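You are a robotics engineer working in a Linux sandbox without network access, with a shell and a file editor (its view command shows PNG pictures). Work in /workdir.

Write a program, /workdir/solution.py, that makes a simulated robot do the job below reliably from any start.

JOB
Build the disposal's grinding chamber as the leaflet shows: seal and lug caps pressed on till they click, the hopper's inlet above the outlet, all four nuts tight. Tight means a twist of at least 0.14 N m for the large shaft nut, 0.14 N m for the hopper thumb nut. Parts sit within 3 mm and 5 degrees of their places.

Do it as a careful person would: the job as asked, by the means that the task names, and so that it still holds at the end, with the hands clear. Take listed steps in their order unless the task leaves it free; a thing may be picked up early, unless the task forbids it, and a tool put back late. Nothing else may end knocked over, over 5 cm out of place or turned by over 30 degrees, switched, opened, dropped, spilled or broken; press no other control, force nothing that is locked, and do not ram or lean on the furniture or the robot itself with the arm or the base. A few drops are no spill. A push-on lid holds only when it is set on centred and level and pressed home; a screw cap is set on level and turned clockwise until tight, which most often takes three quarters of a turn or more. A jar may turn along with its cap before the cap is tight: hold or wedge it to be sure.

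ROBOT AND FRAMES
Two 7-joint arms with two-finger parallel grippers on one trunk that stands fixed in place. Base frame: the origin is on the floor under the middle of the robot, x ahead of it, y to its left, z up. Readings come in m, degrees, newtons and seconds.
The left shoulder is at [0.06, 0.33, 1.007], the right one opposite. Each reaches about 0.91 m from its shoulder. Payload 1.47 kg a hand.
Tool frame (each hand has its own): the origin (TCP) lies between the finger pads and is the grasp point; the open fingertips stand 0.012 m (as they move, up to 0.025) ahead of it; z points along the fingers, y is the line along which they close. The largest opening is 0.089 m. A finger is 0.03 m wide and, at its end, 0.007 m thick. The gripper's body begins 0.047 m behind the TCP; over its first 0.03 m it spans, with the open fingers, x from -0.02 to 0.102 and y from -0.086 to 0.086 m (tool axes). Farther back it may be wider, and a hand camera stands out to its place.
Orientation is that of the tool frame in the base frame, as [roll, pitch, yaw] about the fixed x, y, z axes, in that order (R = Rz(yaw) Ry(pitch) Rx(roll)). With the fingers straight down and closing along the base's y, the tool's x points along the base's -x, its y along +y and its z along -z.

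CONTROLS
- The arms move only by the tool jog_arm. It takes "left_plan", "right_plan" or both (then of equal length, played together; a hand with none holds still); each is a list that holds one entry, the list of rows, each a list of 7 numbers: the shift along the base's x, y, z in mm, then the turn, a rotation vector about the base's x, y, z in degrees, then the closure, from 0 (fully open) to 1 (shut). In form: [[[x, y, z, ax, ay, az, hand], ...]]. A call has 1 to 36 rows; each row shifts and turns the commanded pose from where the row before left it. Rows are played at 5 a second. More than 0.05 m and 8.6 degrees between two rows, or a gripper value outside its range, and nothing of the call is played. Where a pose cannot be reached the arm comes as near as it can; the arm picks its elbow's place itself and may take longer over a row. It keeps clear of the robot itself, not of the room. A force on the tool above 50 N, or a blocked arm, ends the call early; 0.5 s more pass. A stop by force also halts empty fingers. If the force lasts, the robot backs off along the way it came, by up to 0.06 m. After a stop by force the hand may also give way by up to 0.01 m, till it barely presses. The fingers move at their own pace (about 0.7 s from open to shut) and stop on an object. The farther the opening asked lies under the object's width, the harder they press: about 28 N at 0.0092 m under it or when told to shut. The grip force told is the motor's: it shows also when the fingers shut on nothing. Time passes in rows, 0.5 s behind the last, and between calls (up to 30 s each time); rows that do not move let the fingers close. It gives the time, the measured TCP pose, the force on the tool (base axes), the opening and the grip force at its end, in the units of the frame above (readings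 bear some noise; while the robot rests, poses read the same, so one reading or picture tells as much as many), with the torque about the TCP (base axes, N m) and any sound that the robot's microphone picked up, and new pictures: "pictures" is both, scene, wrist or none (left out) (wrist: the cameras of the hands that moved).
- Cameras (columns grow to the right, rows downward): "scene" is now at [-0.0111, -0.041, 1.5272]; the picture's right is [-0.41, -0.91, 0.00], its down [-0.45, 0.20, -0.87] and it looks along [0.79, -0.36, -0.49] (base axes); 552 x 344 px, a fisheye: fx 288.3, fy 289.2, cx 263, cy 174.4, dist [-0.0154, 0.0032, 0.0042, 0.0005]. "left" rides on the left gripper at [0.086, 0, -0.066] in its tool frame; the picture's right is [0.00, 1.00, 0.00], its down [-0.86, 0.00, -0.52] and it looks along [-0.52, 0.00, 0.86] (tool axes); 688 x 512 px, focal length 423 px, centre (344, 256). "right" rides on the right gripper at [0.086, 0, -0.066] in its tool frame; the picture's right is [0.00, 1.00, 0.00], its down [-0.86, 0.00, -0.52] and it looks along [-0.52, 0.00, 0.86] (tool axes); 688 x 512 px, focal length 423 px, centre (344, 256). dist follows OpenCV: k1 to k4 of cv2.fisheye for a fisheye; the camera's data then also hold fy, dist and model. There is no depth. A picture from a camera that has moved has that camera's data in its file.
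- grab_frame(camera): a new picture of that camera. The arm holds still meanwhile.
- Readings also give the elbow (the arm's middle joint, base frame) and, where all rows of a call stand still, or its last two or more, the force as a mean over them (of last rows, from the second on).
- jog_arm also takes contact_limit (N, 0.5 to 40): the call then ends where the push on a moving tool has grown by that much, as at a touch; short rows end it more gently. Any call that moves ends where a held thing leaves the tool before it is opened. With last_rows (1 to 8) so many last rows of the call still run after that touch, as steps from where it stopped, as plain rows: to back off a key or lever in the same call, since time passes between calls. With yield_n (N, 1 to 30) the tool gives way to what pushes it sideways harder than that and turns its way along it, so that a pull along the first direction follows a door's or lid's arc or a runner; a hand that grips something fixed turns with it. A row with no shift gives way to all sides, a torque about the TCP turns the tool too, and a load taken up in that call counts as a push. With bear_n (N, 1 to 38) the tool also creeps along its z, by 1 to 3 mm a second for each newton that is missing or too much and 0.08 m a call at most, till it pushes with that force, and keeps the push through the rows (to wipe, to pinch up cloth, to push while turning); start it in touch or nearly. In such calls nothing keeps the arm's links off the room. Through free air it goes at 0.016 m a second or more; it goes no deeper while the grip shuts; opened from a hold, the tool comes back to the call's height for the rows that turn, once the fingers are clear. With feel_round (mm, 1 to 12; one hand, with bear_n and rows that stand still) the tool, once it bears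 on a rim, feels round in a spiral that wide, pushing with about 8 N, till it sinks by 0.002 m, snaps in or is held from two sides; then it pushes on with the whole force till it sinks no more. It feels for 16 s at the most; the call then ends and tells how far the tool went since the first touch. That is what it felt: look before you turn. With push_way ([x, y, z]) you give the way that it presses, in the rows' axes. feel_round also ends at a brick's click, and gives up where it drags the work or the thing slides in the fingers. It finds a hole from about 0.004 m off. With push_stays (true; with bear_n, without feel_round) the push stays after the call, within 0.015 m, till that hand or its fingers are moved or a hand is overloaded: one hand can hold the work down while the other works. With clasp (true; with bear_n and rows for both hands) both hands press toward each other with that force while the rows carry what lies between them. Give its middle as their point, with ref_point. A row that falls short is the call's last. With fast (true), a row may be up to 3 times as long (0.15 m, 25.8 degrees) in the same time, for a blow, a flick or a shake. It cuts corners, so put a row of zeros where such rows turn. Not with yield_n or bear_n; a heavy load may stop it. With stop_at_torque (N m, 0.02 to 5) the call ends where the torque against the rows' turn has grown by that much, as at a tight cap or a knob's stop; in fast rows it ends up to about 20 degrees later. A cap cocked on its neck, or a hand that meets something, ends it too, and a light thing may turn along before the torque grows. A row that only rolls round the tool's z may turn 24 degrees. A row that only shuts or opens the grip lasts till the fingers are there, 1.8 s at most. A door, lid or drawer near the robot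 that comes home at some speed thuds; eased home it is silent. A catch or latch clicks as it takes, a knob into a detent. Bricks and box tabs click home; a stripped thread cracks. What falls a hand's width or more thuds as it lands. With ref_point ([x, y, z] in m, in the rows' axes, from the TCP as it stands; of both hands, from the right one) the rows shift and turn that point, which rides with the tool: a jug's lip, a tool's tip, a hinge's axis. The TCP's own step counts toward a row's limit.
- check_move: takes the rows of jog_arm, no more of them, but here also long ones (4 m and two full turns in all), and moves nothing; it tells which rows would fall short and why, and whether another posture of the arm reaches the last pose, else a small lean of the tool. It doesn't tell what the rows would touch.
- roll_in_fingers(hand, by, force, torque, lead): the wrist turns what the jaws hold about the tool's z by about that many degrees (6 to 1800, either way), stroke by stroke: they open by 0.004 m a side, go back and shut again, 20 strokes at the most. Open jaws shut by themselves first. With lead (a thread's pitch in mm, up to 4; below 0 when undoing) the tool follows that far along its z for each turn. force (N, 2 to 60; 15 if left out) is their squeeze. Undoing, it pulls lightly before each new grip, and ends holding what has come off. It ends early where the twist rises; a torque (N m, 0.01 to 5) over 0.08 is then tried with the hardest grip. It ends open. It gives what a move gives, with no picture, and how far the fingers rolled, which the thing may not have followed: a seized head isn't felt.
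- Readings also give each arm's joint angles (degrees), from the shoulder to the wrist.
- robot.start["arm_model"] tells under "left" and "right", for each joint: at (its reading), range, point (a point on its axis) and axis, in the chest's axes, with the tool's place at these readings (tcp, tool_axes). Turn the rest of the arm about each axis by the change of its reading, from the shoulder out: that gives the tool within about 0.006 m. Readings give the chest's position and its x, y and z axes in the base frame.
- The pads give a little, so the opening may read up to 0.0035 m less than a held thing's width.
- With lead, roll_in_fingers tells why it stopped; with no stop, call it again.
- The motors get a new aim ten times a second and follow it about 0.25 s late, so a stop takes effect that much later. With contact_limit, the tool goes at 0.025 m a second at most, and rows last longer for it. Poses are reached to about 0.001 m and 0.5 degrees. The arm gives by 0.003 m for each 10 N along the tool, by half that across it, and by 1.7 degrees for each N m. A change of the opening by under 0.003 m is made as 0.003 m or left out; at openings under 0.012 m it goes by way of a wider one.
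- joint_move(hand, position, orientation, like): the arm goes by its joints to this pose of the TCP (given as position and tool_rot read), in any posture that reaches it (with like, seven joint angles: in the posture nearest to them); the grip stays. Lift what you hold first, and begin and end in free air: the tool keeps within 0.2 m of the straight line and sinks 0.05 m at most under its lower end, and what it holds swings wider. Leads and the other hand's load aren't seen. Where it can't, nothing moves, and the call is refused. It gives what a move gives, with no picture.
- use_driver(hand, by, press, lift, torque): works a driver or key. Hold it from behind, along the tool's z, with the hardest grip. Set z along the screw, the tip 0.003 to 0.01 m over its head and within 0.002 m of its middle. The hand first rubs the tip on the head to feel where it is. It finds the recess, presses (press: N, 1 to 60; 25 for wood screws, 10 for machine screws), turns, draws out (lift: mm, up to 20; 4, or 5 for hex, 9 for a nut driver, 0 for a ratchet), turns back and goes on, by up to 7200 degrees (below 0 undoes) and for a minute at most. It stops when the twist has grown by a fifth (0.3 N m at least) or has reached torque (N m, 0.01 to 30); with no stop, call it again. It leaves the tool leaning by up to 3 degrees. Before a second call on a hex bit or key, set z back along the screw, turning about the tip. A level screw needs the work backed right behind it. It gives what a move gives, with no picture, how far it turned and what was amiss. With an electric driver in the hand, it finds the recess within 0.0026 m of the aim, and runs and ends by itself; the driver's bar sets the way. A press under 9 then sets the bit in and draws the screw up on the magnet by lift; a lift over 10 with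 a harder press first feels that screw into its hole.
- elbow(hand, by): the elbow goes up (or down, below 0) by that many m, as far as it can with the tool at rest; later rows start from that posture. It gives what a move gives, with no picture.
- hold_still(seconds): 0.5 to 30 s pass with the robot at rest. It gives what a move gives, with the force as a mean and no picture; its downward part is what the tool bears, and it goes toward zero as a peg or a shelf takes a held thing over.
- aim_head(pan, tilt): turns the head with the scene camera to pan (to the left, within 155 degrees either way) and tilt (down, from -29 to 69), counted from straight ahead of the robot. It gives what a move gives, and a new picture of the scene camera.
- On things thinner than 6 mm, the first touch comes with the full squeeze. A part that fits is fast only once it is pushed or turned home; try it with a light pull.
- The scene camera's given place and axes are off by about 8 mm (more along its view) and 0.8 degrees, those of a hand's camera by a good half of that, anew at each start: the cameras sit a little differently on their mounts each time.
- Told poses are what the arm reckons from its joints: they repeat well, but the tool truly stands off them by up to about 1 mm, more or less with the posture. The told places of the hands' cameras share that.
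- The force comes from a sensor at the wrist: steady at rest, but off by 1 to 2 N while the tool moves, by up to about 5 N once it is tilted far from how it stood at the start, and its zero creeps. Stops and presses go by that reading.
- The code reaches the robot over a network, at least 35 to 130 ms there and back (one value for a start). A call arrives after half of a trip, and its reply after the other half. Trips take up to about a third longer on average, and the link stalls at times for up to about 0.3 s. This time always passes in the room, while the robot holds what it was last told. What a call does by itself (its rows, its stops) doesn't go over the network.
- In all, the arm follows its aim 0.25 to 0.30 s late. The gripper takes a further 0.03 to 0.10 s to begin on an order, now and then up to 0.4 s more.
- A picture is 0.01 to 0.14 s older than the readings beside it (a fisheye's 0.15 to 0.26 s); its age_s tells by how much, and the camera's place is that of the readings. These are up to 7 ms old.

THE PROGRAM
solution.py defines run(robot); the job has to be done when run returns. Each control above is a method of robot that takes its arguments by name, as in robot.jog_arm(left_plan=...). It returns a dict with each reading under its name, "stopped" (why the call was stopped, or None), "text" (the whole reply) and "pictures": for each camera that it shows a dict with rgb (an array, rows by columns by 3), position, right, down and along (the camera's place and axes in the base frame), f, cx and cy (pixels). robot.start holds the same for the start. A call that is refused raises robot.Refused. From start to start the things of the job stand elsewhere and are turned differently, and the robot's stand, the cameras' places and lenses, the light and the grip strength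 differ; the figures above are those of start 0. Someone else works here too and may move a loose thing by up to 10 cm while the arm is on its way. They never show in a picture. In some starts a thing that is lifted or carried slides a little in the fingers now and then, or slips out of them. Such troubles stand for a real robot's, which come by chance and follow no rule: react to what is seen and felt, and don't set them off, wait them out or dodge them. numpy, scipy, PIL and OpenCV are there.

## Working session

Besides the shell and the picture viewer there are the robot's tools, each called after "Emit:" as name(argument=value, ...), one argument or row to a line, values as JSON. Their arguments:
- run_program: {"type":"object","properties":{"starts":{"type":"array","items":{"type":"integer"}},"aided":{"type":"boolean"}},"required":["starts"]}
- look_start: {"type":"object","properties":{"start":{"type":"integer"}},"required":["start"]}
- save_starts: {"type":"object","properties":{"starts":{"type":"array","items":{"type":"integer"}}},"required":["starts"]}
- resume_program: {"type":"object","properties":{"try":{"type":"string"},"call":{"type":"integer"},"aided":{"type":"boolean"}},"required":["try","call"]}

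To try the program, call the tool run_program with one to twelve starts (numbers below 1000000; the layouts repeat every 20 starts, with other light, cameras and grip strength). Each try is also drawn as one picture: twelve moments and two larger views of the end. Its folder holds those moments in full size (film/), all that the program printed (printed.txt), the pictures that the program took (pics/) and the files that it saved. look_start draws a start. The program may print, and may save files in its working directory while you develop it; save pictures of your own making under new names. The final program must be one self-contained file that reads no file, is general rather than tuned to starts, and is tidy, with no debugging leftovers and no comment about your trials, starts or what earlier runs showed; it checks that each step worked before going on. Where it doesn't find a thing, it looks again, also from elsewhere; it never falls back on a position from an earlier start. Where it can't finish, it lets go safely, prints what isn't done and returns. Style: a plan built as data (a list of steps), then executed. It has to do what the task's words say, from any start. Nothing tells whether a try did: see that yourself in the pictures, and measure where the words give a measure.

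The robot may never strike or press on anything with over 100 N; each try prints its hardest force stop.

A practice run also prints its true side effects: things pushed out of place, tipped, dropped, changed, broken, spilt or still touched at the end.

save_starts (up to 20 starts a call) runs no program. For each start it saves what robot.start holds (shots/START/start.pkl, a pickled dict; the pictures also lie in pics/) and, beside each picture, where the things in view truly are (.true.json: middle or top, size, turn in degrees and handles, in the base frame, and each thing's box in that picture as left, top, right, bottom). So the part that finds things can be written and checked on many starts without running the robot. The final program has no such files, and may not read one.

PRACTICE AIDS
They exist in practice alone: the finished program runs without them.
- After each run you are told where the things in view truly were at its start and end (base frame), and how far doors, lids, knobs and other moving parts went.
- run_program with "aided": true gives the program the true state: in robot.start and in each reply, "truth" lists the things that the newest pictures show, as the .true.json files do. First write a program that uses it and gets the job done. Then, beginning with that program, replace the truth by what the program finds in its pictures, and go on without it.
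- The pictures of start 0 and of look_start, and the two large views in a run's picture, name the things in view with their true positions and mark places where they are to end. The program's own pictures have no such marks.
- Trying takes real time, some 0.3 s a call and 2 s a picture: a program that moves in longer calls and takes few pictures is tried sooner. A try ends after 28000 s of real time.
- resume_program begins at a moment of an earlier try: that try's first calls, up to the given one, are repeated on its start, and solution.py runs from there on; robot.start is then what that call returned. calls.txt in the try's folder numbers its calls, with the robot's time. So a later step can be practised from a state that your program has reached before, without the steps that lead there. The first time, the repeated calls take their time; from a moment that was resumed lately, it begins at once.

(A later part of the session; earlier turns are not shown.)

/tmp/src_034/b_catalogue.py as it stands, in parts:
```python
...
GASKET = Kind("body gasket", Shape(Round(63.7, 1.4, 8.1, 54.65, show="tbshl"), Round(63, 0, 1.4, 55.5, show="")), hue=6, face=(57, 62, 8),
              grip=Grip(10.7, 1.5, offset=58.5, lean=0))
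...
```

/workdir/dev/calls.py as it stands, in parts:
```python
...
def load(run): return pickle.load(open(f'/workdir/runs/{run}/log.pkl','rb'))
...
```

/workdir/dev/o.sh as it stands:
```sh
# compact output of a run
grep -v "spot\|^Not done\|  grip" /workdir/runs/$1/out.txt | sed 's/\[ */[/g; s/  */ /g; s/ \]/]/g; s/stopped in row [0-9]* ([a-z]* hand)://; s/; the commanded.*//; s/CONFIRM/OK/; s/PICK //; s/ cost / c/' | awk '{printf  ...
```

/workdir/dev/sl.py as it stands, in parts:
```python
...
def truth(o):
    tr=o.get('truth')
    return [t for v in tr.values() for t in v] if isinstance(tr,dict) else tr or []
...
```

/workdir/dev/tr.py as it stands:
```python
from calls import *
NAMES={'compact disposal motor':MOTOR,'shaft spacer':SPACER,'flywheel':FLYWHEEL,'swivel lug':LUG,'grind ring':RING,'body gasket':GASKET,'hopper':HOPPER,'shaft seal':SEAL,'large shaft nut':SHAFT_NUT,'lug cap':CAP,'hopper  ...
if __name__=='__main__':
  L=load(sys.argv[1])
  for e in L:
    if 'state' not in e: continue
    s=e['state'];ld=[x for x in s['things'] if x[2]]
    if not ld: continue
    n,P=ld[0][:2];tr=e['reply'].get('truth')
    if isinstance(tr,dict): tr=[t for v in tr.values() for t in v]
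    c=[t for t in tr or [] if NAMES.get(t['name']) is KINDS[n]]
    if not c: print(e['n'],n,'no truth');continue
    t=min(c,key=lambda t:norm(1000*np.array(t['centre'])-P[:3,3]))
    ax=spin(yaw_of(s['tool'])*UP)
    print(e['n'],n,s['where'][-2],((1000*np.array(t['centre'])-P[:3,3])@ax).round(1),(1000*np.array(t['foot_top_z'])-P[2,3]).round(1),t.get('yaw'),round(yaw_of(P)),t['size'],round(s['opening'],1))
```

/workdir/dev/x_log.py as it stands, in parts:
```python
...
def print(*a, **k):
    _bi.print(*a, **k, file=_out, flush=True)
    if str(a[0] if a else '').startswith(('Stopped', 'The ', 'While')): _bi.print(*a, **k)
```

View /workdir/runs/035_start60/film.png

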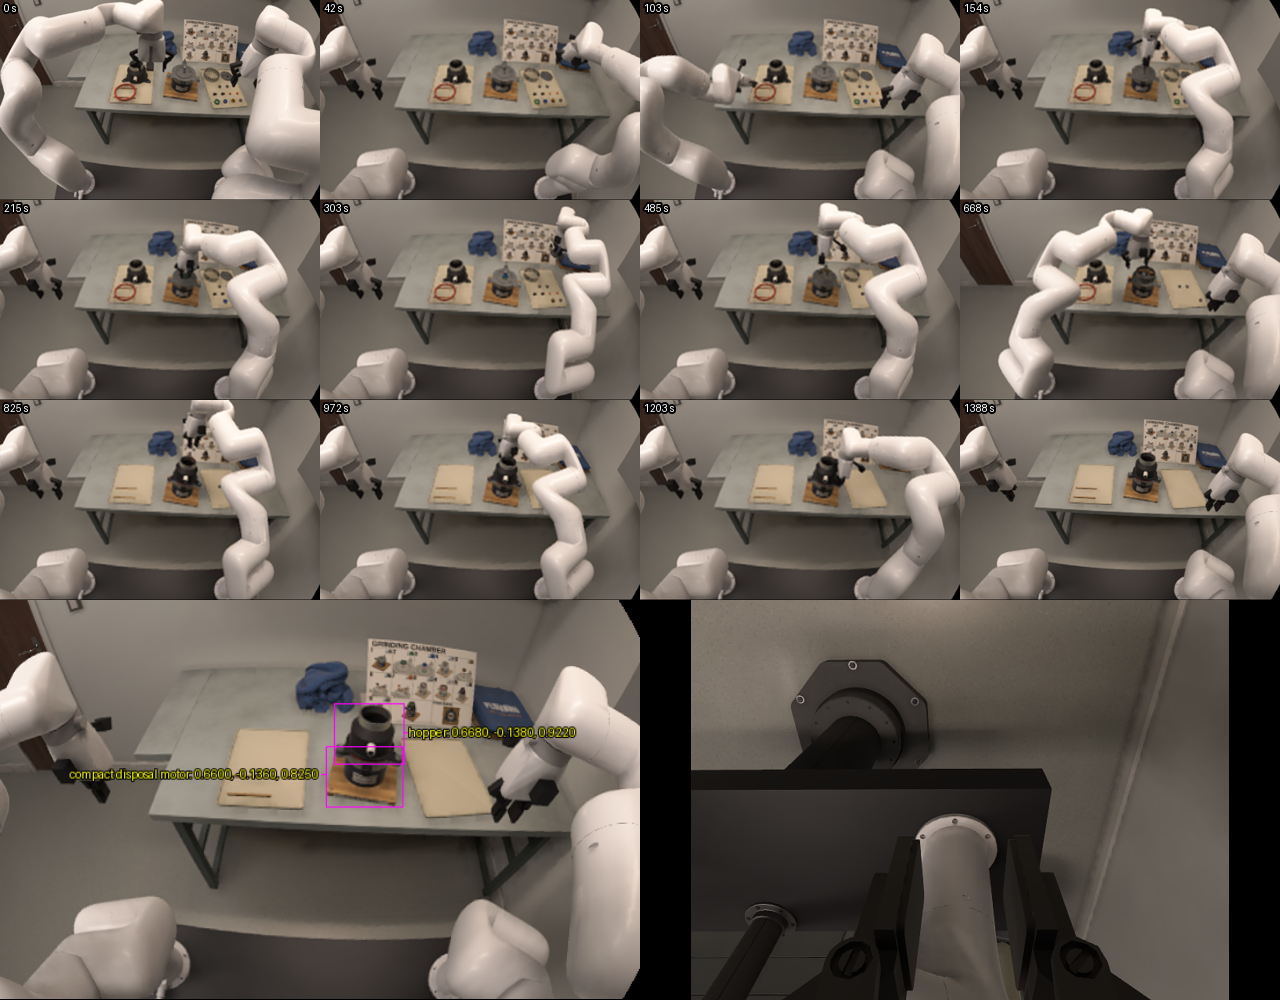

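```bash
cd /workdir/dev; sh o.sh 035_start60 | grep -A4 "^#14"; python3 calls.py 035_start60 405 422 | cut -c1-200; python3 - <<'EOF'
from sl import *
L=load('035_start60');last=None
for e in L:
    if 'reply' not in e: continue
    T=[t for t in truth(e['reply']) if NAMES.get(t['name']) is GASKET]
    r=T and (T[0]['centre'],T[0].get('tilt'))
    if r and r!=last: print(e['n'],r,end='; ');last=r
EOF
```

```text
#14@388 track ring [0.2 -1.2 0.1] 0.0 0.84
body gasket left c7.9 lean 0 az 0 670.7; firm [0. 0. 0.] 0.0 0.67; firm [-0. -0.1 -0.1] 0.3 0.71
While fitting a body gasket:  the held thing left the tool; track ring [0.2 -0.1 -0.5] -0.0 0.82
body gasket left c7.9 lean 0 az -15 730.5; firm [0. 0. 0.] 0.0 0.6; firm [0.1 0. 0.5] 0.1 0.73; firm [0.4 0.8 0.1] 0.1 0.64; down [-0. 0.6 33.5] 1; track ring [-0. -0. 0.2] -0.0 0.83; OK [0.1 0.9 0.6] 0.0 2.6 0.7
#15@458 track motor [0.8 -1.1 -0.3] 0.1 0.91
405 685 jog_a l 6 [  0.8   0.6 -10.3   0.2  -0.1  -0. ] {'contact_limit': 4.0} -> [591.8 257.4 779.3] az0 w20.8 F [-0.6 -0.3  0.3] M0.00 
406 686 jog_a l 1 [0. 0. 0. 0. 0. 0.]  -> [591.9 257.4 779.4] az0 w10.9 F [-0.5 -0.4  0.5] M0.00 
410 690 jog_a l 4 [ 0.  0. 40.  0.  0.  0.]  -> [591.6 257.5 818.8] az0 w10.9 F [-0.6 -0.4 -0.3] M-0.01 
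413 694 jog_a l 8 [  0.    0.  166.1   0.    0.    0. ]  -> [592.  257.8 933.4] az0 w0.0 F [-0.6 -0.4  0.3] M-0.01 stopped in row 6 (left hand): the held thing left the tool; the commanded pose is now
415 696 jog_a l 1 [0. 0. 0. 0. 0. 0.]  -> [592.1 257.8 933.3] az0 w8.1 F [-0.7 -0.3  0.3] M-0.01 
416 699 jog_a l 13 [ 0.  0. 51.  0.  0.  0.] {'contact_limit': 9} -> [592.  257.9 984.3] az0 w8.1 F [-0.5 -0.3  0.1] M0.00 
417 701 joint l    -> [ 299.9  409.5 1070.1] az0 w8.1 F [-0.6 -0.4  0.2] M0.00 
418 703 joint r    -> [ 583.  -149.2 1095.6] az19 w14.8 F [-0.1  0.   0. ] M0.00 
421 721 joint r    -> [ 299.5 -340.3 1071.1] az-0 w14.8 F [-0.3  0.1 -0.2] M-0.02 
422 723 joint l    -> [ 546.7  210.5 1067. ] az-14 w8.1 F [-0.3 -0.4 -0.1] M0.02 
0 ([0.591, 0.199, 0.756], 0); 406 ([0.592, 0.199, 0.756], 0); 410 ([0.591, 0.199, 0.796], 0); 412 ([0.591, 0.199, 0.797], 0); 413 ([0.594, 0.186, 0.756], 0); 441 ([0.595, 0.187, 0.756], 0); 445 ([0.595, 0.187, 0.796], 0); 448 ([0.595, 0.187, 0.962], 0); 449 ([0.62, -0.13, 0.963], 0); 450 ([0.629, -0.136, 0.925], 0); 451 ([0.628, -0.136, 0.924], 0); 453 ([0.629, -0.135, 0.92], 1); 454 ([0.628, -0.134, 0.899], 0); 455 ([0.628, -0.134, 0.865], 0); 668 ([0.633, -0.136, 0.865], 0); 669 ([0.639, -0.137, 0.865], 0); 671 ([0.65, -0.136, 0.865], 0); 673 ([0.659, -0.135, 0.865], 0); 
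```

```bash
cd /workdir/src; cat e_bench.py
```

```text
# ---------------------------------------------------------------- the bench: what is where

USUAL_TABLE = 740.0             # where the search begins; the motor's fit then gives the height
TRAY_DISTANCE = 290.0           # about how far to the sides of the motor the search for the trays begins
RESTS = {"left": (300, 410), "right": (300, -340)}
HEADROOM = 45.0
FOUND = 0.45                    # share of a shape's edges that must show in a picture
MOUNT_SLACK = np.array([5, 5, 5, 0.6, 0.6, 0.6])
CALIBRATION_VIEWS = [           # turn from the arm's line, lean, distance, and how far aside the camera aims
    (0, 25, 330, 0), (-60, 15, 240, 60), (-120, 0, 220, 0), (0, 0, 220, -70), (0, 35, 230, 70), (60, 15, 300, -80), (120, 0, 220, 0)]
SURVEY_VIEWS = [                # turn from the arm's line, distance, and how far beyond the tray's middle the camera aims
    (0, 410, 0), (0, 280, -70), (0, 300, 50), (45, 410, 0), (45, 280, -70), (0, 410, -130), (0, 410, 100)]
SEARCH_VIEWS = [                # turn from the arm's line, and how far ahead and inward of the last known place it aims
    (0, 0, 0), (45, 0, 0), (0, -150, 0), (0, 0, 170), (45, -60, -170), (0, 120, 0)]


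def has_colour(thing, view):
    inner, outer, height = thing.kind.face
    face = np.linspace(inner, outer, 6)[:, None, None] * heading(np.arange(0, 360, 15.0)) + height * UP
    hue, saturation, _ = view.colours(apply(thing.pose, face))
    if thing.kind.hue is None:
        return np.mean(saturation > 0.33) < 0.3
    least, share = (0.4, 0.3) if thing.kind.hue < 60 else (0.2, 0.1)    # the trays themselves are of a warm colour
    return np.mean((saturation > least) & (abs(wrap(hue - thing.kind.hue)) < 30)) > share


def resting_slack(kind):
    return [3, 3, 0.3 if kind.grip else 4, 0, 0, 4 * bool(kind.period)]


def refine(kind, pose, views, others, turns):
    """Fits a resting thing to the views, after the one of the turns that they bear out best."""
    fits = [fit(kind, pose @ level(yaw=turn), views, resting_slack(kind), others, rough=True) for turn in turns]
    return max(fits, key=lambda thing: thing.support)


def orient(tray, view):
    """Turns a tray end for end if the colour of the wooden sticks shows at its other end."""
    sticks = RACK + np.array([[(x, y, 0) for x in range(-65, 66, 3)] for y in (-38, -35, -32, 32, 35, 38)])
    tray.pose = max((tray.pose, tray.pose @ level(yaw=180)), key=lambda pose: np.prod(view.colours(apply(pose, sticks))[1:], 0).mean())


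def sort_out(claims, wanted, known):
    """One thing for each of the wanted kinds, as far as they are found; of two parts in one place the clearer counts."""
    found, wanted = [], list(wanted)
    for thing in sorted(claims, key=lambda claim: -claim.score):
        rivals = [other for other in (*found, *known) if other.kind.grip and thing.kind.grip]
        alone = all(apart(thing.pose, other.pose) > 0.8 * max(thing.shape.radius, other.shape.radius) for other in rivals)
        if alone and thing.score > FOUND and thing.kind in wanted:
            wanted.remove(thing.kind)
            found.append(thing)
    return found


class Bench:
    def __init__(self, robot):
        self.robot = robot
        self.arms = [Arm(robot, side) for side in ("left", "right")]
        self.motor, self.trays, self.loose, self.fitted = None, [], [], []
        self.active = None

    @property
    def table(self):
        return self.motor.place[2] - FLANGE if self.motor else USUAL_TABLE

    def things(self, *but):
        return [t for t in (self.motor, *self.trays, *self.loose, *self.fitted) if t and t not in but]

    def nearest_arm(self, point):
        return min(self.arms, key=lambda arm: norm(arm.shoulder[:2] - point[:2]))

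    def move_motor(self, pose):
        change = pose @ inv(self.motor.pose)
        for thing in (self.motor, *self.fitted):
            thing.pose = change @ thing.pose

    def clearance(self, shape, poses, things, most=10.0):
        """For each pose, the least gap between the shape and the things or the table."""
        poses = np.reshape(poses, (-1, 4, 4))
        points = shape.skin @ poses[:, :3, :3].transpose(0, 2, 1) + poses[:, None, :3, 3]
        gaps = np.minimum(points[..., 2] - self.table, most)
        for thing in things:
            near = points[..., 2] < thing.place[2] + thing.shape.high + most
            near[near] = norm(points[near][:, :2] - thing.place[:2], axis=1) < thing.shape.radius + most
            if near.any():
                gaps[near] = np.minimum(gaps[near], thing.gap(points[near]))
        return gaps.min(1)

    def settled(self, kind, pose):
        """The pose at the height at which the thing rests there: on the table, a tray or the tray's sticks."""
        if not kind.grip:
            return pose
        height = 0.0
        for tray in self.trays:
            local = apply(inv(tray.pose), pose[:3, 3])
            if (abs(local[:2]) < (125, 165)).all():
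                racked = tray.kind is HOPPER_TRAY and kind.big and norm(local[:2] - RACK[:2]) < 30
                height = STICKS if racked else TRAY_FLOOR
        return shifted(pose, (self.table + height - pose[2, 3]) * UP)

    # getting about

    def rest(self, arm):
        self.travel(arm, frame((*RESTS[arm.side], self.table + 330), attitude(0)), alone=False)

    def aloft(self, arm, pose):
        """A pose over this one in which the hand and its load are above everything."""
        points = apply(pose, hand_kind(round(arm.opening), True).shape.skin)
        if arm.load:
            points = np.r_[points, apply(pose @ arm.hold, arm.load.shape.skin)]
        top = max([t.place[2] + t.shape.high for t in self.things(arm.load)], default=USUAL_TABLE + 200)
        lacking = top + HEADROOM - points[:, 2].min()
        return arm.drawn_in(shifted(pose, lacking * UP)) if lacking > 5 else pose

    def travel(self, arm, goal, opening=None, alone=True):
        """Brings the tool to a pose by way of the free air above the bench, with the other arm out of its way."""
        if alone and self.active is not arm:
            self.rest(next(other for other in self.arms if other is not arm))
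            self.active = arm
        here = arm.pose
        if (start := self.aloft(arm, here)) is not here:
            arm.glide(start)
        arm.swing(end := self.aloft(arm, goal))
        if opening is not None:
            arm.open_to(opening)
        if end is not goal:
            arm.glide(goal)

    def overlook(self, arm, point, distance=410.0, turn=0.0):
        self.travel(arm, arm.vantage(point, turn, 25, distance))
        return arm.look()

    # finding things

    def claims(self, kind, view, centre, reach, others, yaws=None):
        """All that might be a thing of this kind, resting near a point."""
        found = [refine(kind, self.settled(kind, pose), [view], others, kind.likes if yaws is None else (0,))
                 for pose in search(kind, view, centre, reach, yaws, 14 if kind.shape.radius < 20 else 3)]
        return [thing for thing in found if thing.score > FOUND and (not kind.grip or has_colour(thing, view))]

    def detect(self, kind, view, centre, reach, but=(), yaws=None):
        """The clearest thing of a kind near a point that is not yet known, if there is one."""
        others = self.things(*but)
        return next(iter(sort_out(self.claims(kind, view, centre, reach, others, yaws), [kind], others)), None)

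    def glimpse_motor(self):
        """Where the head camera sees the motor's wooden board."""
        grid = np.stack(np.meshgrid(np.arange(150, 1100, 5.0), np.arange(-900, 900, 5.0), [self.table], indexing="ij"), -1)[:, :, 0]
        for pan in (None, 0, -40, 40):
            if pan is not None:
                for arm in self.arms:
                    self.rest(arm)
                self.active = None
            reply = self.robot.start if pan is None else self.robot.aim_head(pan=pan, tilt=50)
            view = View(reply["pictures"]["scene"])
            hue, saturation, value = view.colours(grid)
            wood = (abs(hue - 32) < 12) & (saturation > 0.35) & (value > 0.12)
            wood &= view.within(view.project(grid)) & (norm(grid[..., :2], axis=2) < 1050)
            wood = cv2.morphologyEx(wood.astype(np.float32), cv2.MORPH_OPEN, np.ones((3, 3)))
            share = cv2.GaussianBlur(cv2.blur(wood, (41, 41), borderType=cv2.BORDER_CONSTANT), (0, 0), 3)
            if share.max() > 0.1:
                yield grid.reshape(-1, 3)[share.argmax()]

    def calibrate(self, arm, thing):
        """Finds the error of the camera's mount from views all round a thing, and the thing's pose with it."""
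        for _ in range(3):
            views = []
            for turn, lean, distance, aside in CALIBRATION_VIEWS:
                aim = thing.place + aside * heading(arm.radial(thing.place) + turn + 90)
                self.travel(arm, arm.vantage(aim, turn, lean, distance))
                views.append(arm.look())
            result = calibrated(thing, views, self.things(thing))
            if result.score > 0.55:
                thing.pose, arm.mount, arm.calibrated = result.pose, views[0].mount, True
                print("CAL", arm.side, arm.mount[:3, 3].round(2), unspin(arm.mount[:3, :3]).round(2), result.place.round(2), round(yaw_of(result.pose), 2), round(result.score, 2))  # dbg
                return
            self.relocate(thing, arm)
        raise Trouble(f"the {arm.side} camera could not be calibrated")

    def find_motor(self):
        arm = self.arms[1]
        for point in self.glimpse_motor():
            for turn in (0, -50):
                self.motor = self.detect(MOTOR, self.overlook(arm, point + FLANGE * UP, 330, turn), point + FLANGE * UP, 130)
                if self.motor:
                    return self.calibrate(arm, self.motor)
        raise Trouble("the motor was not found")

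    def survey(self, side, tray_kind, kinds):
        """Finds a tray beside the motor and the parts that belong on it."""
        tray = Thing(tray_kind, level(self.motor.place - FLANGE * UP + TRAY_DISTANCE * heading(bearing(self.motor.place) + side)))
        arm = self.nearest_arm(tray.place)
        orient(tray, self.relocate(tray, arm))
        self.trays = [other for other in self.trays if other.kind is not tray_kind] + [tray]
        if not arm.calibrated:
            sample = Thing(kinds[0], tray.pose)
            self.relocate(sample, arm)
            self.calibrate(arm, sample)
        views, claims = [], []
        for turn, distance, beyond in SURVEY_VIEWS:
            view = self.overlook(arm, tray.place + beyond * heading(arm.radial(tray.place)), distance, turn * arm.outward)
            if not views:
                lying = level((*tray.place[:2], self.table), yaw_of(tray.pose))
                tray.pose = fit(tray_kind, lying, [view], [3, 3, 0, 0, 0, 4], self.things(tray), (8, 6, 4, 3, 2)).pose
                orient(tray, view)
            views = [*views[-2:], view]
            claims += [t for kind in dict.fromkeys(kinds) for t in self.claims(kind, view, tray.place + TRAY_FLOOR * UP, 220, self.things())]
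            found = sort_out([refine(t.kind, t.pose, views, self.things(), t.kind.likes) for t in claims], kinds, self.loose)
            print("  SURVEY", len(found), "of", len(kinds), " ".join(f"{t.kind.name.split()[-1]}{t.score:.2f}" for t in found))  # dbg
            if len(found) == len(kinds) and len(views) > 1:
                self.loose += found
                return
        raise Trouble("not all of its parts were found")

    def assembly(self):
        """The motor with all that is fitted to it, as one kind of thing."""
        solids = [solid for thing in (self.motor, *self.fitted) for solid in thing.shape.placed(inv(self.motor.pose) @ thing.pose)]
        return Kind(MOTOR.name, Shape(*solids), period=360, likes=MOTOR.likes)

    def relocate(self, thing, arm=None):
        """Finds a thing anew, first where it was and then farther off, and returns the view that shows it."""
        is_motor, place = thing is self.motor, self.settled(thing.kind, thing.pose)[:3, 3]
        kind, moving = (self.assembly(), (thing, *self.fitted)) if is_motor else (thing.kind, (thing,))
        arm = arm or min(self.arms, key=lambda arm: (not arm.calibrated, norm(arm.shoulder - place)))
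        for turn, ahead, inward in SEARCH_VIEWS:
            centre = place + (ahead, -arm.outward * inward, 0)
            view = self.overlook(arm, centre, 330 if is_motor else 410, turn * arm.outward)
            if found := self.detect(kind, view, centre, 150, but=moving):
                if is_motor:
                    self.move_motor(found.pose)
                thing.pose = found.pose
                return view
        raise Trouble(f"the {thing.kind.name} was not found")


def calibrated(thing, views, others):
    """Fits one pose of the thing and one error of the camera's mount to all the views."""
    kind, yaw = thing.kind, yaw_of(thing.pose)
    places = np.array([(search(kind, view, thing.place, 25, [yaw]) or [thing.pose])[0][:3, 3] for view in views])
    slopes, misses = [], []
    for view, place in zip(views, places):
        across = np.eye(3) - np.outer(place - view.eye, place - view.eye) / norm(place - view.eye) ** 2
        slopes.append(across @ np.c_[np.eye(3)[:, :2], -view.pose[:3, :3]])
        misses.append(across @ (place - thing.place))
    step = np.linalg.lstsq(np.r_[np.concatenate(slopes), 0.1 * np.eye(5)], np.r_[np.concatenate(misses), np.zeros(5)], rcond=None)[0]
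    for view in views:
        view.mount = view.mount @ frame(step[2:])
    slack = np.array([5, 5, 0.7 if kind.grip else 10, 0, 0, 2 * bool(kind.period)])
    return fit(kind, shifted(thing.pose, [*step[:2], 0]), views, slack, others, (4, 4, 3, 3, 2, 2, 1.5, 1, 1), mount_slack=MOUNT_SLACK)
```

```bash
cd /workdir/dev; cat mock.py; cat lay.py; cat build.py; cat lib.py
```

```text
"""kinematic dry run of the whole plan with perfect vision"""
import lib
from lib import *
from lay import things
NAMES={'compact disposal motor':MOTOR,'shaft spacer':SPACER,'flywheel':FLYWHEEL,'swivel lug':LUG,'grind ring':RING,'body gasket':GASKET,'hopper':HOPPER,'shaft seal':SEAL,'large shaft nut':SHAFT_NUT,'lug cap':CAP,'hopper thumb nut':THUMB_NUT}
OFF={MOTOR:(0,1.5),HOPPER:(0,8.4),LUG:(3.5,0)}
def world(s):
    out=[]
    for n,L in things(s).items():
        for t in L:
            if n in NAMES:
                k=NAMES[n];z=861 if k is MOTOR else t['foot_top_z'][0]*1000
                out.append(Thing(k,level((t['centre'][0]*1000,t['centre'][1]*1000,z),t['yaw'])@level(-np.r_[OFF.get(k,(0,0)),0])))
    seal=[t for t in out if t.kind is SEAL][0];gas=[t for t in out if t.kind is GASKET][0]
    out+=[Thing(PARTS_TRAY,seal.pose@level((85,117,-4))),Thing(HOPPER_TRAY,gas.pose@level(-RACK))]
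    return out
class Robot:
    class Refused(Exception): pass
    def __init__(s,n):
        s.start=pickle.load(open(f'/workdir/shots/{n}/start.pkl','rb'));s.o=dict(s.start);s.calls=0;s.b=None;s.worst=(99,'')
    def put(s,h,T):
        arm=s.b.arms[h=='right'];q,ok=arm.solve(T)
        if not ok[0] and abs(q[0,6])<ROLL_LIMIT-1: print('   UNREACHABLE',h,T[:3,3],q[0].round())
        if h=='right': s.ey=min(getattr(s,'ey',0),arm.forward(q)[3][0,3,1])
        s.o=dict(s.o);s.o[h+'_position']=T[:3,3]/1000;s.o[h+'_tool_rot']=Rotation.from_matrix(T[:3,:3]).as_euler('xyz',degrees=True);s.o[h+'_joint angles']=q[0];s.o['text']='heard: snap';s.calls+=1;s.o['stopped']=None;return s.o
    def joint_move(s,hand,position,orientation,like):
        arm=s.b.arms[hand=='right'];q0=arm.reading('joint angles');R,p,_,_=arm.forward(q0+np.linspace(0,1,25)[:,None]*(np.array(like)-q0));Ts=np.array([frame(b,a) for a,b in zip(R,p)])
        if s.b.motor:
            g=s.b.clearance(hand_kind(round(arm.opening),True).shape,Ts,s.b.things(arm.load),60).min()
            if arm.load: g=min(g,s.b.clearance(arm.load.shape,Ts@arm.hold,s.b.things(arm.load),60).min())
            if g<25: print('   LOW SWING',hand,round(g),Ts[0,:3,3],position)
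        return s.put(hand,frame(np.array(position)*1000,Rotation.from_euler('xyz',orientation,degrees=True).as_matrix()))
    def jog_arm(s,left_plan=None,right_plan=None,**k):
        h='left' if left_plan else 'right';rows=(left_plan or right_plan)[0];arm=s.b.arms[h=='right'];T=arm.pose;assert len(rows)<=36;Ts=[]
        for r in rows: T=frame(T[:3,3]+r[:3],spin(r[3:6])@T[:3,:3]);Ts.append(T)
        if s.b.motor and 'contact_limit' not in k and norm(rows[0][:3])>13:
            g=s.b.clearance(hand_kind(round(arm.opening),True).shape,Ts[1:] or Ts,s.b.things(arm.load),60).min()
            if arm.load: g=min(g,s.b.clearance(arm.load.shape,np.array(Ts)@arm.hold,s.b.things(arm.load),60).min())
            if g<3: print('   CLOSE GLIDE',h,round(g),Ts[0][:3,3],T[:3,3])
        s.put(h,T);w=(1-rows[-1][6])*89
        near=[t for t in s.b.loose if apart(t.pose,T)<t.kind.grip.offset+15 and T[2,3]<t.place[2]+t.shape.high+22+10*('stop_at_torque' in k)]
        s.o[h+'_opening']=max([w]+[t.kind.grip.width for t in near[:1]])/1000
        s.o[h+'_moment']=[0,0,.25*(rows[0][5]==-3)]
        if 'stop_at_torque' in k: s.o['stopped']='torque'
        if 'contact_limit' in k and arm.load and rows[0][2]<-1 and s.b.cur.blind and apart(arm.load.pose,s.b.motor.pose)<100: s.put(h,shifted(T,(3+s.b.cur.rests-1)*UP))
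        if 'contact_limit' in k and abs(rows[0][2])<.1: s.o['stopped']='touch'
        return s.o
    def hold_still(s,seconds): s.calls+=1;return s.o
class Dry(Builder):
    def track(s,*a): return True
    def spot(s,*a): return True
    def examine(s,t,*a): return t
    def gauge(s,*a): pass
    def relocate(s,t,arm=None): s.overlook(arm,t.place,330)
    def locate(s,arm,step): s.part.pose=s.seat(step);return True
    def shut(s,arm,grip): arm.open_to(grip.width-grip.squeeze)
    def calibrate(s,arm,t): arm.calibrated=True;print('   CALIBRATE',arm.side)
Arm.look=lambda s:None;Arm.grips=property(lambda s:True)
import builtins;P=builtins.print
def quiet(*a,**k):
    t=str(a[0]) if a else ''
    if t.startswith('PICK'): P(a[1].split()[-1]+':%s%d/%d'%(a[2][0],a[6],a[4]),end=' ')
    elif t.startswith(' stroke'): P('~%d'%a[1],end=' ')
    elif t.startswith(('   ','DRAW','While','RETURN')): P(*a,end='; ')
builtins.print=quiet
for n in map(int,sys.argv[1:]):
    r=Robot(n);b=r.b=Dry(r);W=world(n);b.motor=[t for t in W if t.kind is MOTOR][0];b.trays=W[-2:];b.loose=[t for t in W if t.kind.grip];b.arms[1].calibrated=True;b.arms[0].calibrated=n!=6
    t=time.time();P('\n==',n,end=' ')
    try:
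        for step in PLAN[3:]: b.cur=step;step.do(b)
    except Trouble as e: P('TROUBLE',step,e)
    except Exception: import traceback; P(traceback.format_exc())
    P(round(time.time()-t),'s','elbow',round(r.ey))
import json,glob,pickle,numpy as np
def things(s):
    out={}
    for f in sorted(glob.glob(f'/workdir/shots/{s}/pics/*.true.json')):
        for t in json.load(open(f))['things']:
            L=out.setdefault(t['name'],[])
            if not any(np.hypot(*(np.array(u['centre'])-t['centre'])[:2])<.005 for u in L): L.append(t)
    return out
if __name__=='__main__':
  SL,SR=np.array([.06,.33]),np.array([.06,-.33])
  for s in range(20):
    T=things(s);st=pickle.load(open(f'/workdir/shots/{s}/start.pkl','rb'))
    m=T['compact disposal motor'][0];c=np.array(m['centre'][:2]);y=m['yaw']
    studs=[c+.092*np.array([np.cos(np.radians(y+a)),np.sin(np.radians(y+a))]) for a in(90,210,330)]
    d=lambda p:'%3d/%3d'%(np.linalg.norm(p[:2]-SL)*1000,np.linalg.norm(p[:2]-SR)*1000)
    g=lambda n:(d(np.array(T[n][0]['centre'])) if n in T else '  -    ')
    hy=T['hopper'][0]['yaw'] if 'hopper' in T else np.nan
    tr=T.get('flywheel tray',[{}])[0]
    print('%2d'%s,c,'%4d'%y,d(c),'studs',*[d(p) for p in studs],'hop',g('hopper'),'dyaw %4.0f'%((y-hy+180)%360-180),'gas',g('body gasket'),'fly',g('flywheel'),'ring',g('grind ring'),'tray',tr.get('centre',[0])[:2],tr.get('yaw'),'elb',np.round(st['right_elbow'],2))
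  print(set(n for s in range(20) for n in things(s)))
import sys,glob
src=''.join(open(f).read() for f in sorted(glob.glob('/workdir/src/[a-z]_*.py')))
if len(sys.argv)==1: src=''.join(l for l in src.splitlines(True) if not l.rstrip().endswith('# dbg'))
for f in sys.argv[1:]: src+='\n'+open(f).read()
compile(src,'solution.py','exec')
open('/workdir/solution.py','w').write(src.rstrip()+'\n')
import sys,glob,json,pickle,time,os
src=''.join(open(f).read() for f in sorted(glob.glob('/workdir/src/[a-z]_*.py')))
exec(compile(src,'solution.py','exec'))
from PIL import Image,ImageDraw
np.set_printoptions(precision=2,suppress=True,linewidth=180)
def pic(f):
    j=json.load(open(f.replace('.png','.json')));j['rgb']=cv2.imread(f)[...,::-1].copy();return j
CAM=frame((86,0,-66),Rotation.from_matrix(np.array([[0,1,0],[-.855,0,-.5185],[-.5185,0,.855]]).T).as_matrix())
def view(f,mount=np.eye(4),w=None):
    v=View(pic(f),mount);v.name=f
    if 'scene' not in f:
        v.tool=v.told@inv(CAM)
        if w is not None: v.hand=Thing(hand_kind(w),v.tool)
    return v
def mnt(c): return frame(c[:3],spin(c[3:]))
R1=mnt([2.36,.5,6.1,-.32,.03,-.12]);L1=mnt([4.6,1.9,-3.5,-.22,-.46,.28])
def overlay(v,things,s=3,others=(),rough=True,crop=True,size=600,gamma=.7):
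    im=cv2.resize(((v.rgb/255.)**gamma*255).astype(np.uint8),None,fx=s,fy=s,interpolation=cv2.INTER_CUBIC);U=[]
    for t in things:
        P,W=t.shape.edges(apply(inv(t.pose),v.eye),rough);P=apply(t.pose,P);W=W@t.pose[:3,:3].T;k=v.shows(P,[o for o in (*others,*things) if o is not t])
        if not k.any(): continue
        n,f,c=v.nearest_edges(P[k],W[k],1);uv=v.project(P[k]);U.append(uv)
        for p,o,w in zip(uv,norm(f-uv,axis=1),c): cv2.circle(im,tuple(np.round(((p+.5)*s-.5)*16).astype(int)),18,(0,255,0) if o<.8 and w>.4 else (255,0,255),-1,cv2.LINE_AA,4)
    im=Image.fromarray(im)
    if crop and U:
        uv=np.concatenate(U);c=(uv.max(0)+uv.min(0))/2*s;h=(uv.max(0)-uv.min(0)).max()*s/2+8*s
        im=im.crop((c[0]-h,c[1]-h,c[0]+h,c[1]+h)).resize((size,size),Image.LANCZOS)
    else: im=im.resize((size,int(size*im.height/im.width)),Image.LANCZOS)
    ImageDraw.Draw(im).text((3,3),'/'.join(getattr(v,'name','').split('/')[-3::2]),fill=(255,255,0));return im
def sheet(ims,cols=3,out='/tmp/m.png'):
    w=max(i.width for i in ims);h=max(i.height for i in ims);M=Image.new('RGB',(w*cols,h*((len(ims)+cols-1)//cols)))
    for k,i in enumerate(ims): M.paste(i,((k%cols)*w,(k//cols)*h))
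    M.save(out)
def desc(t): return '%-11s %s yaw %6.1f tilt %4.1f score %.2f'%(t.kind.name,t.place,yaw_of(t.pose),tilt_of(t.pose),t.score)
def tune(build,x,widths=(4,3,3,2,2,1.5,1,1),free=None):
    """build(x)->[(shape,pose,view,others)]; fits the numbers in x"""
    x=dict(x);free=free or list(x)
    def pts(x,keep=None):
        out=[]
        for n,(sh,T,v,oth) in enumerate(build(x)):
            eye=apply(inv(T),v.eye);E=[(apply(s.at,p),w@s.at[:3,:3].T) for s in sh.solids for p,w in s.edges(apply(s.back,eye))]
            P,W=(np.concatenate(c) for c in zip(*E));out.append((P,W,sh,T,v,oth,eye))
        return out
    for w in widths:
        M=[]
        for P,W,sh,T,v,oth,eye in pts(x):
            k=~sh.hides(P,eye)&v.shows(apply(T,P),oth);M.append((k,*v.nearest_edges(apply(T,P[k]),W[k]@T[:3,:3].T,w)))
        def res(x):
            return np.concatenate([((o[4].project(apply(o[3],o[0][m[0]]))-m[2])*m[1]).sum(1) for o,m in zip(pts(x),M)])
        r=res(x);J=[]
        for k in free:
            try: J.append((res({**x,k:x[k]+1e-4})-r)/1e-4)
            except IndexError: J.append((r-res({**x,k:x[k]-1e-4}))/1e-4)
        J=np.array(J).T;w0=np.concatenate([m[3] for m in M]);dx=np.zeros(len(free))
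        for it in range(5):
            ww=w0/(1+((r+J@dx)/(.6*w))**2);dx=-np.linalg.solve((J.T*ww)@J+1e-1*np.eye(len(free)),(J.T*ww)@r)
        for k,d in zip(free,dx): x[k]+=d
    print({k:round(float(v),2) for k,v in x.items()},round(np.mean((abs(r+J@dx)<1)*w0),2));return x
```

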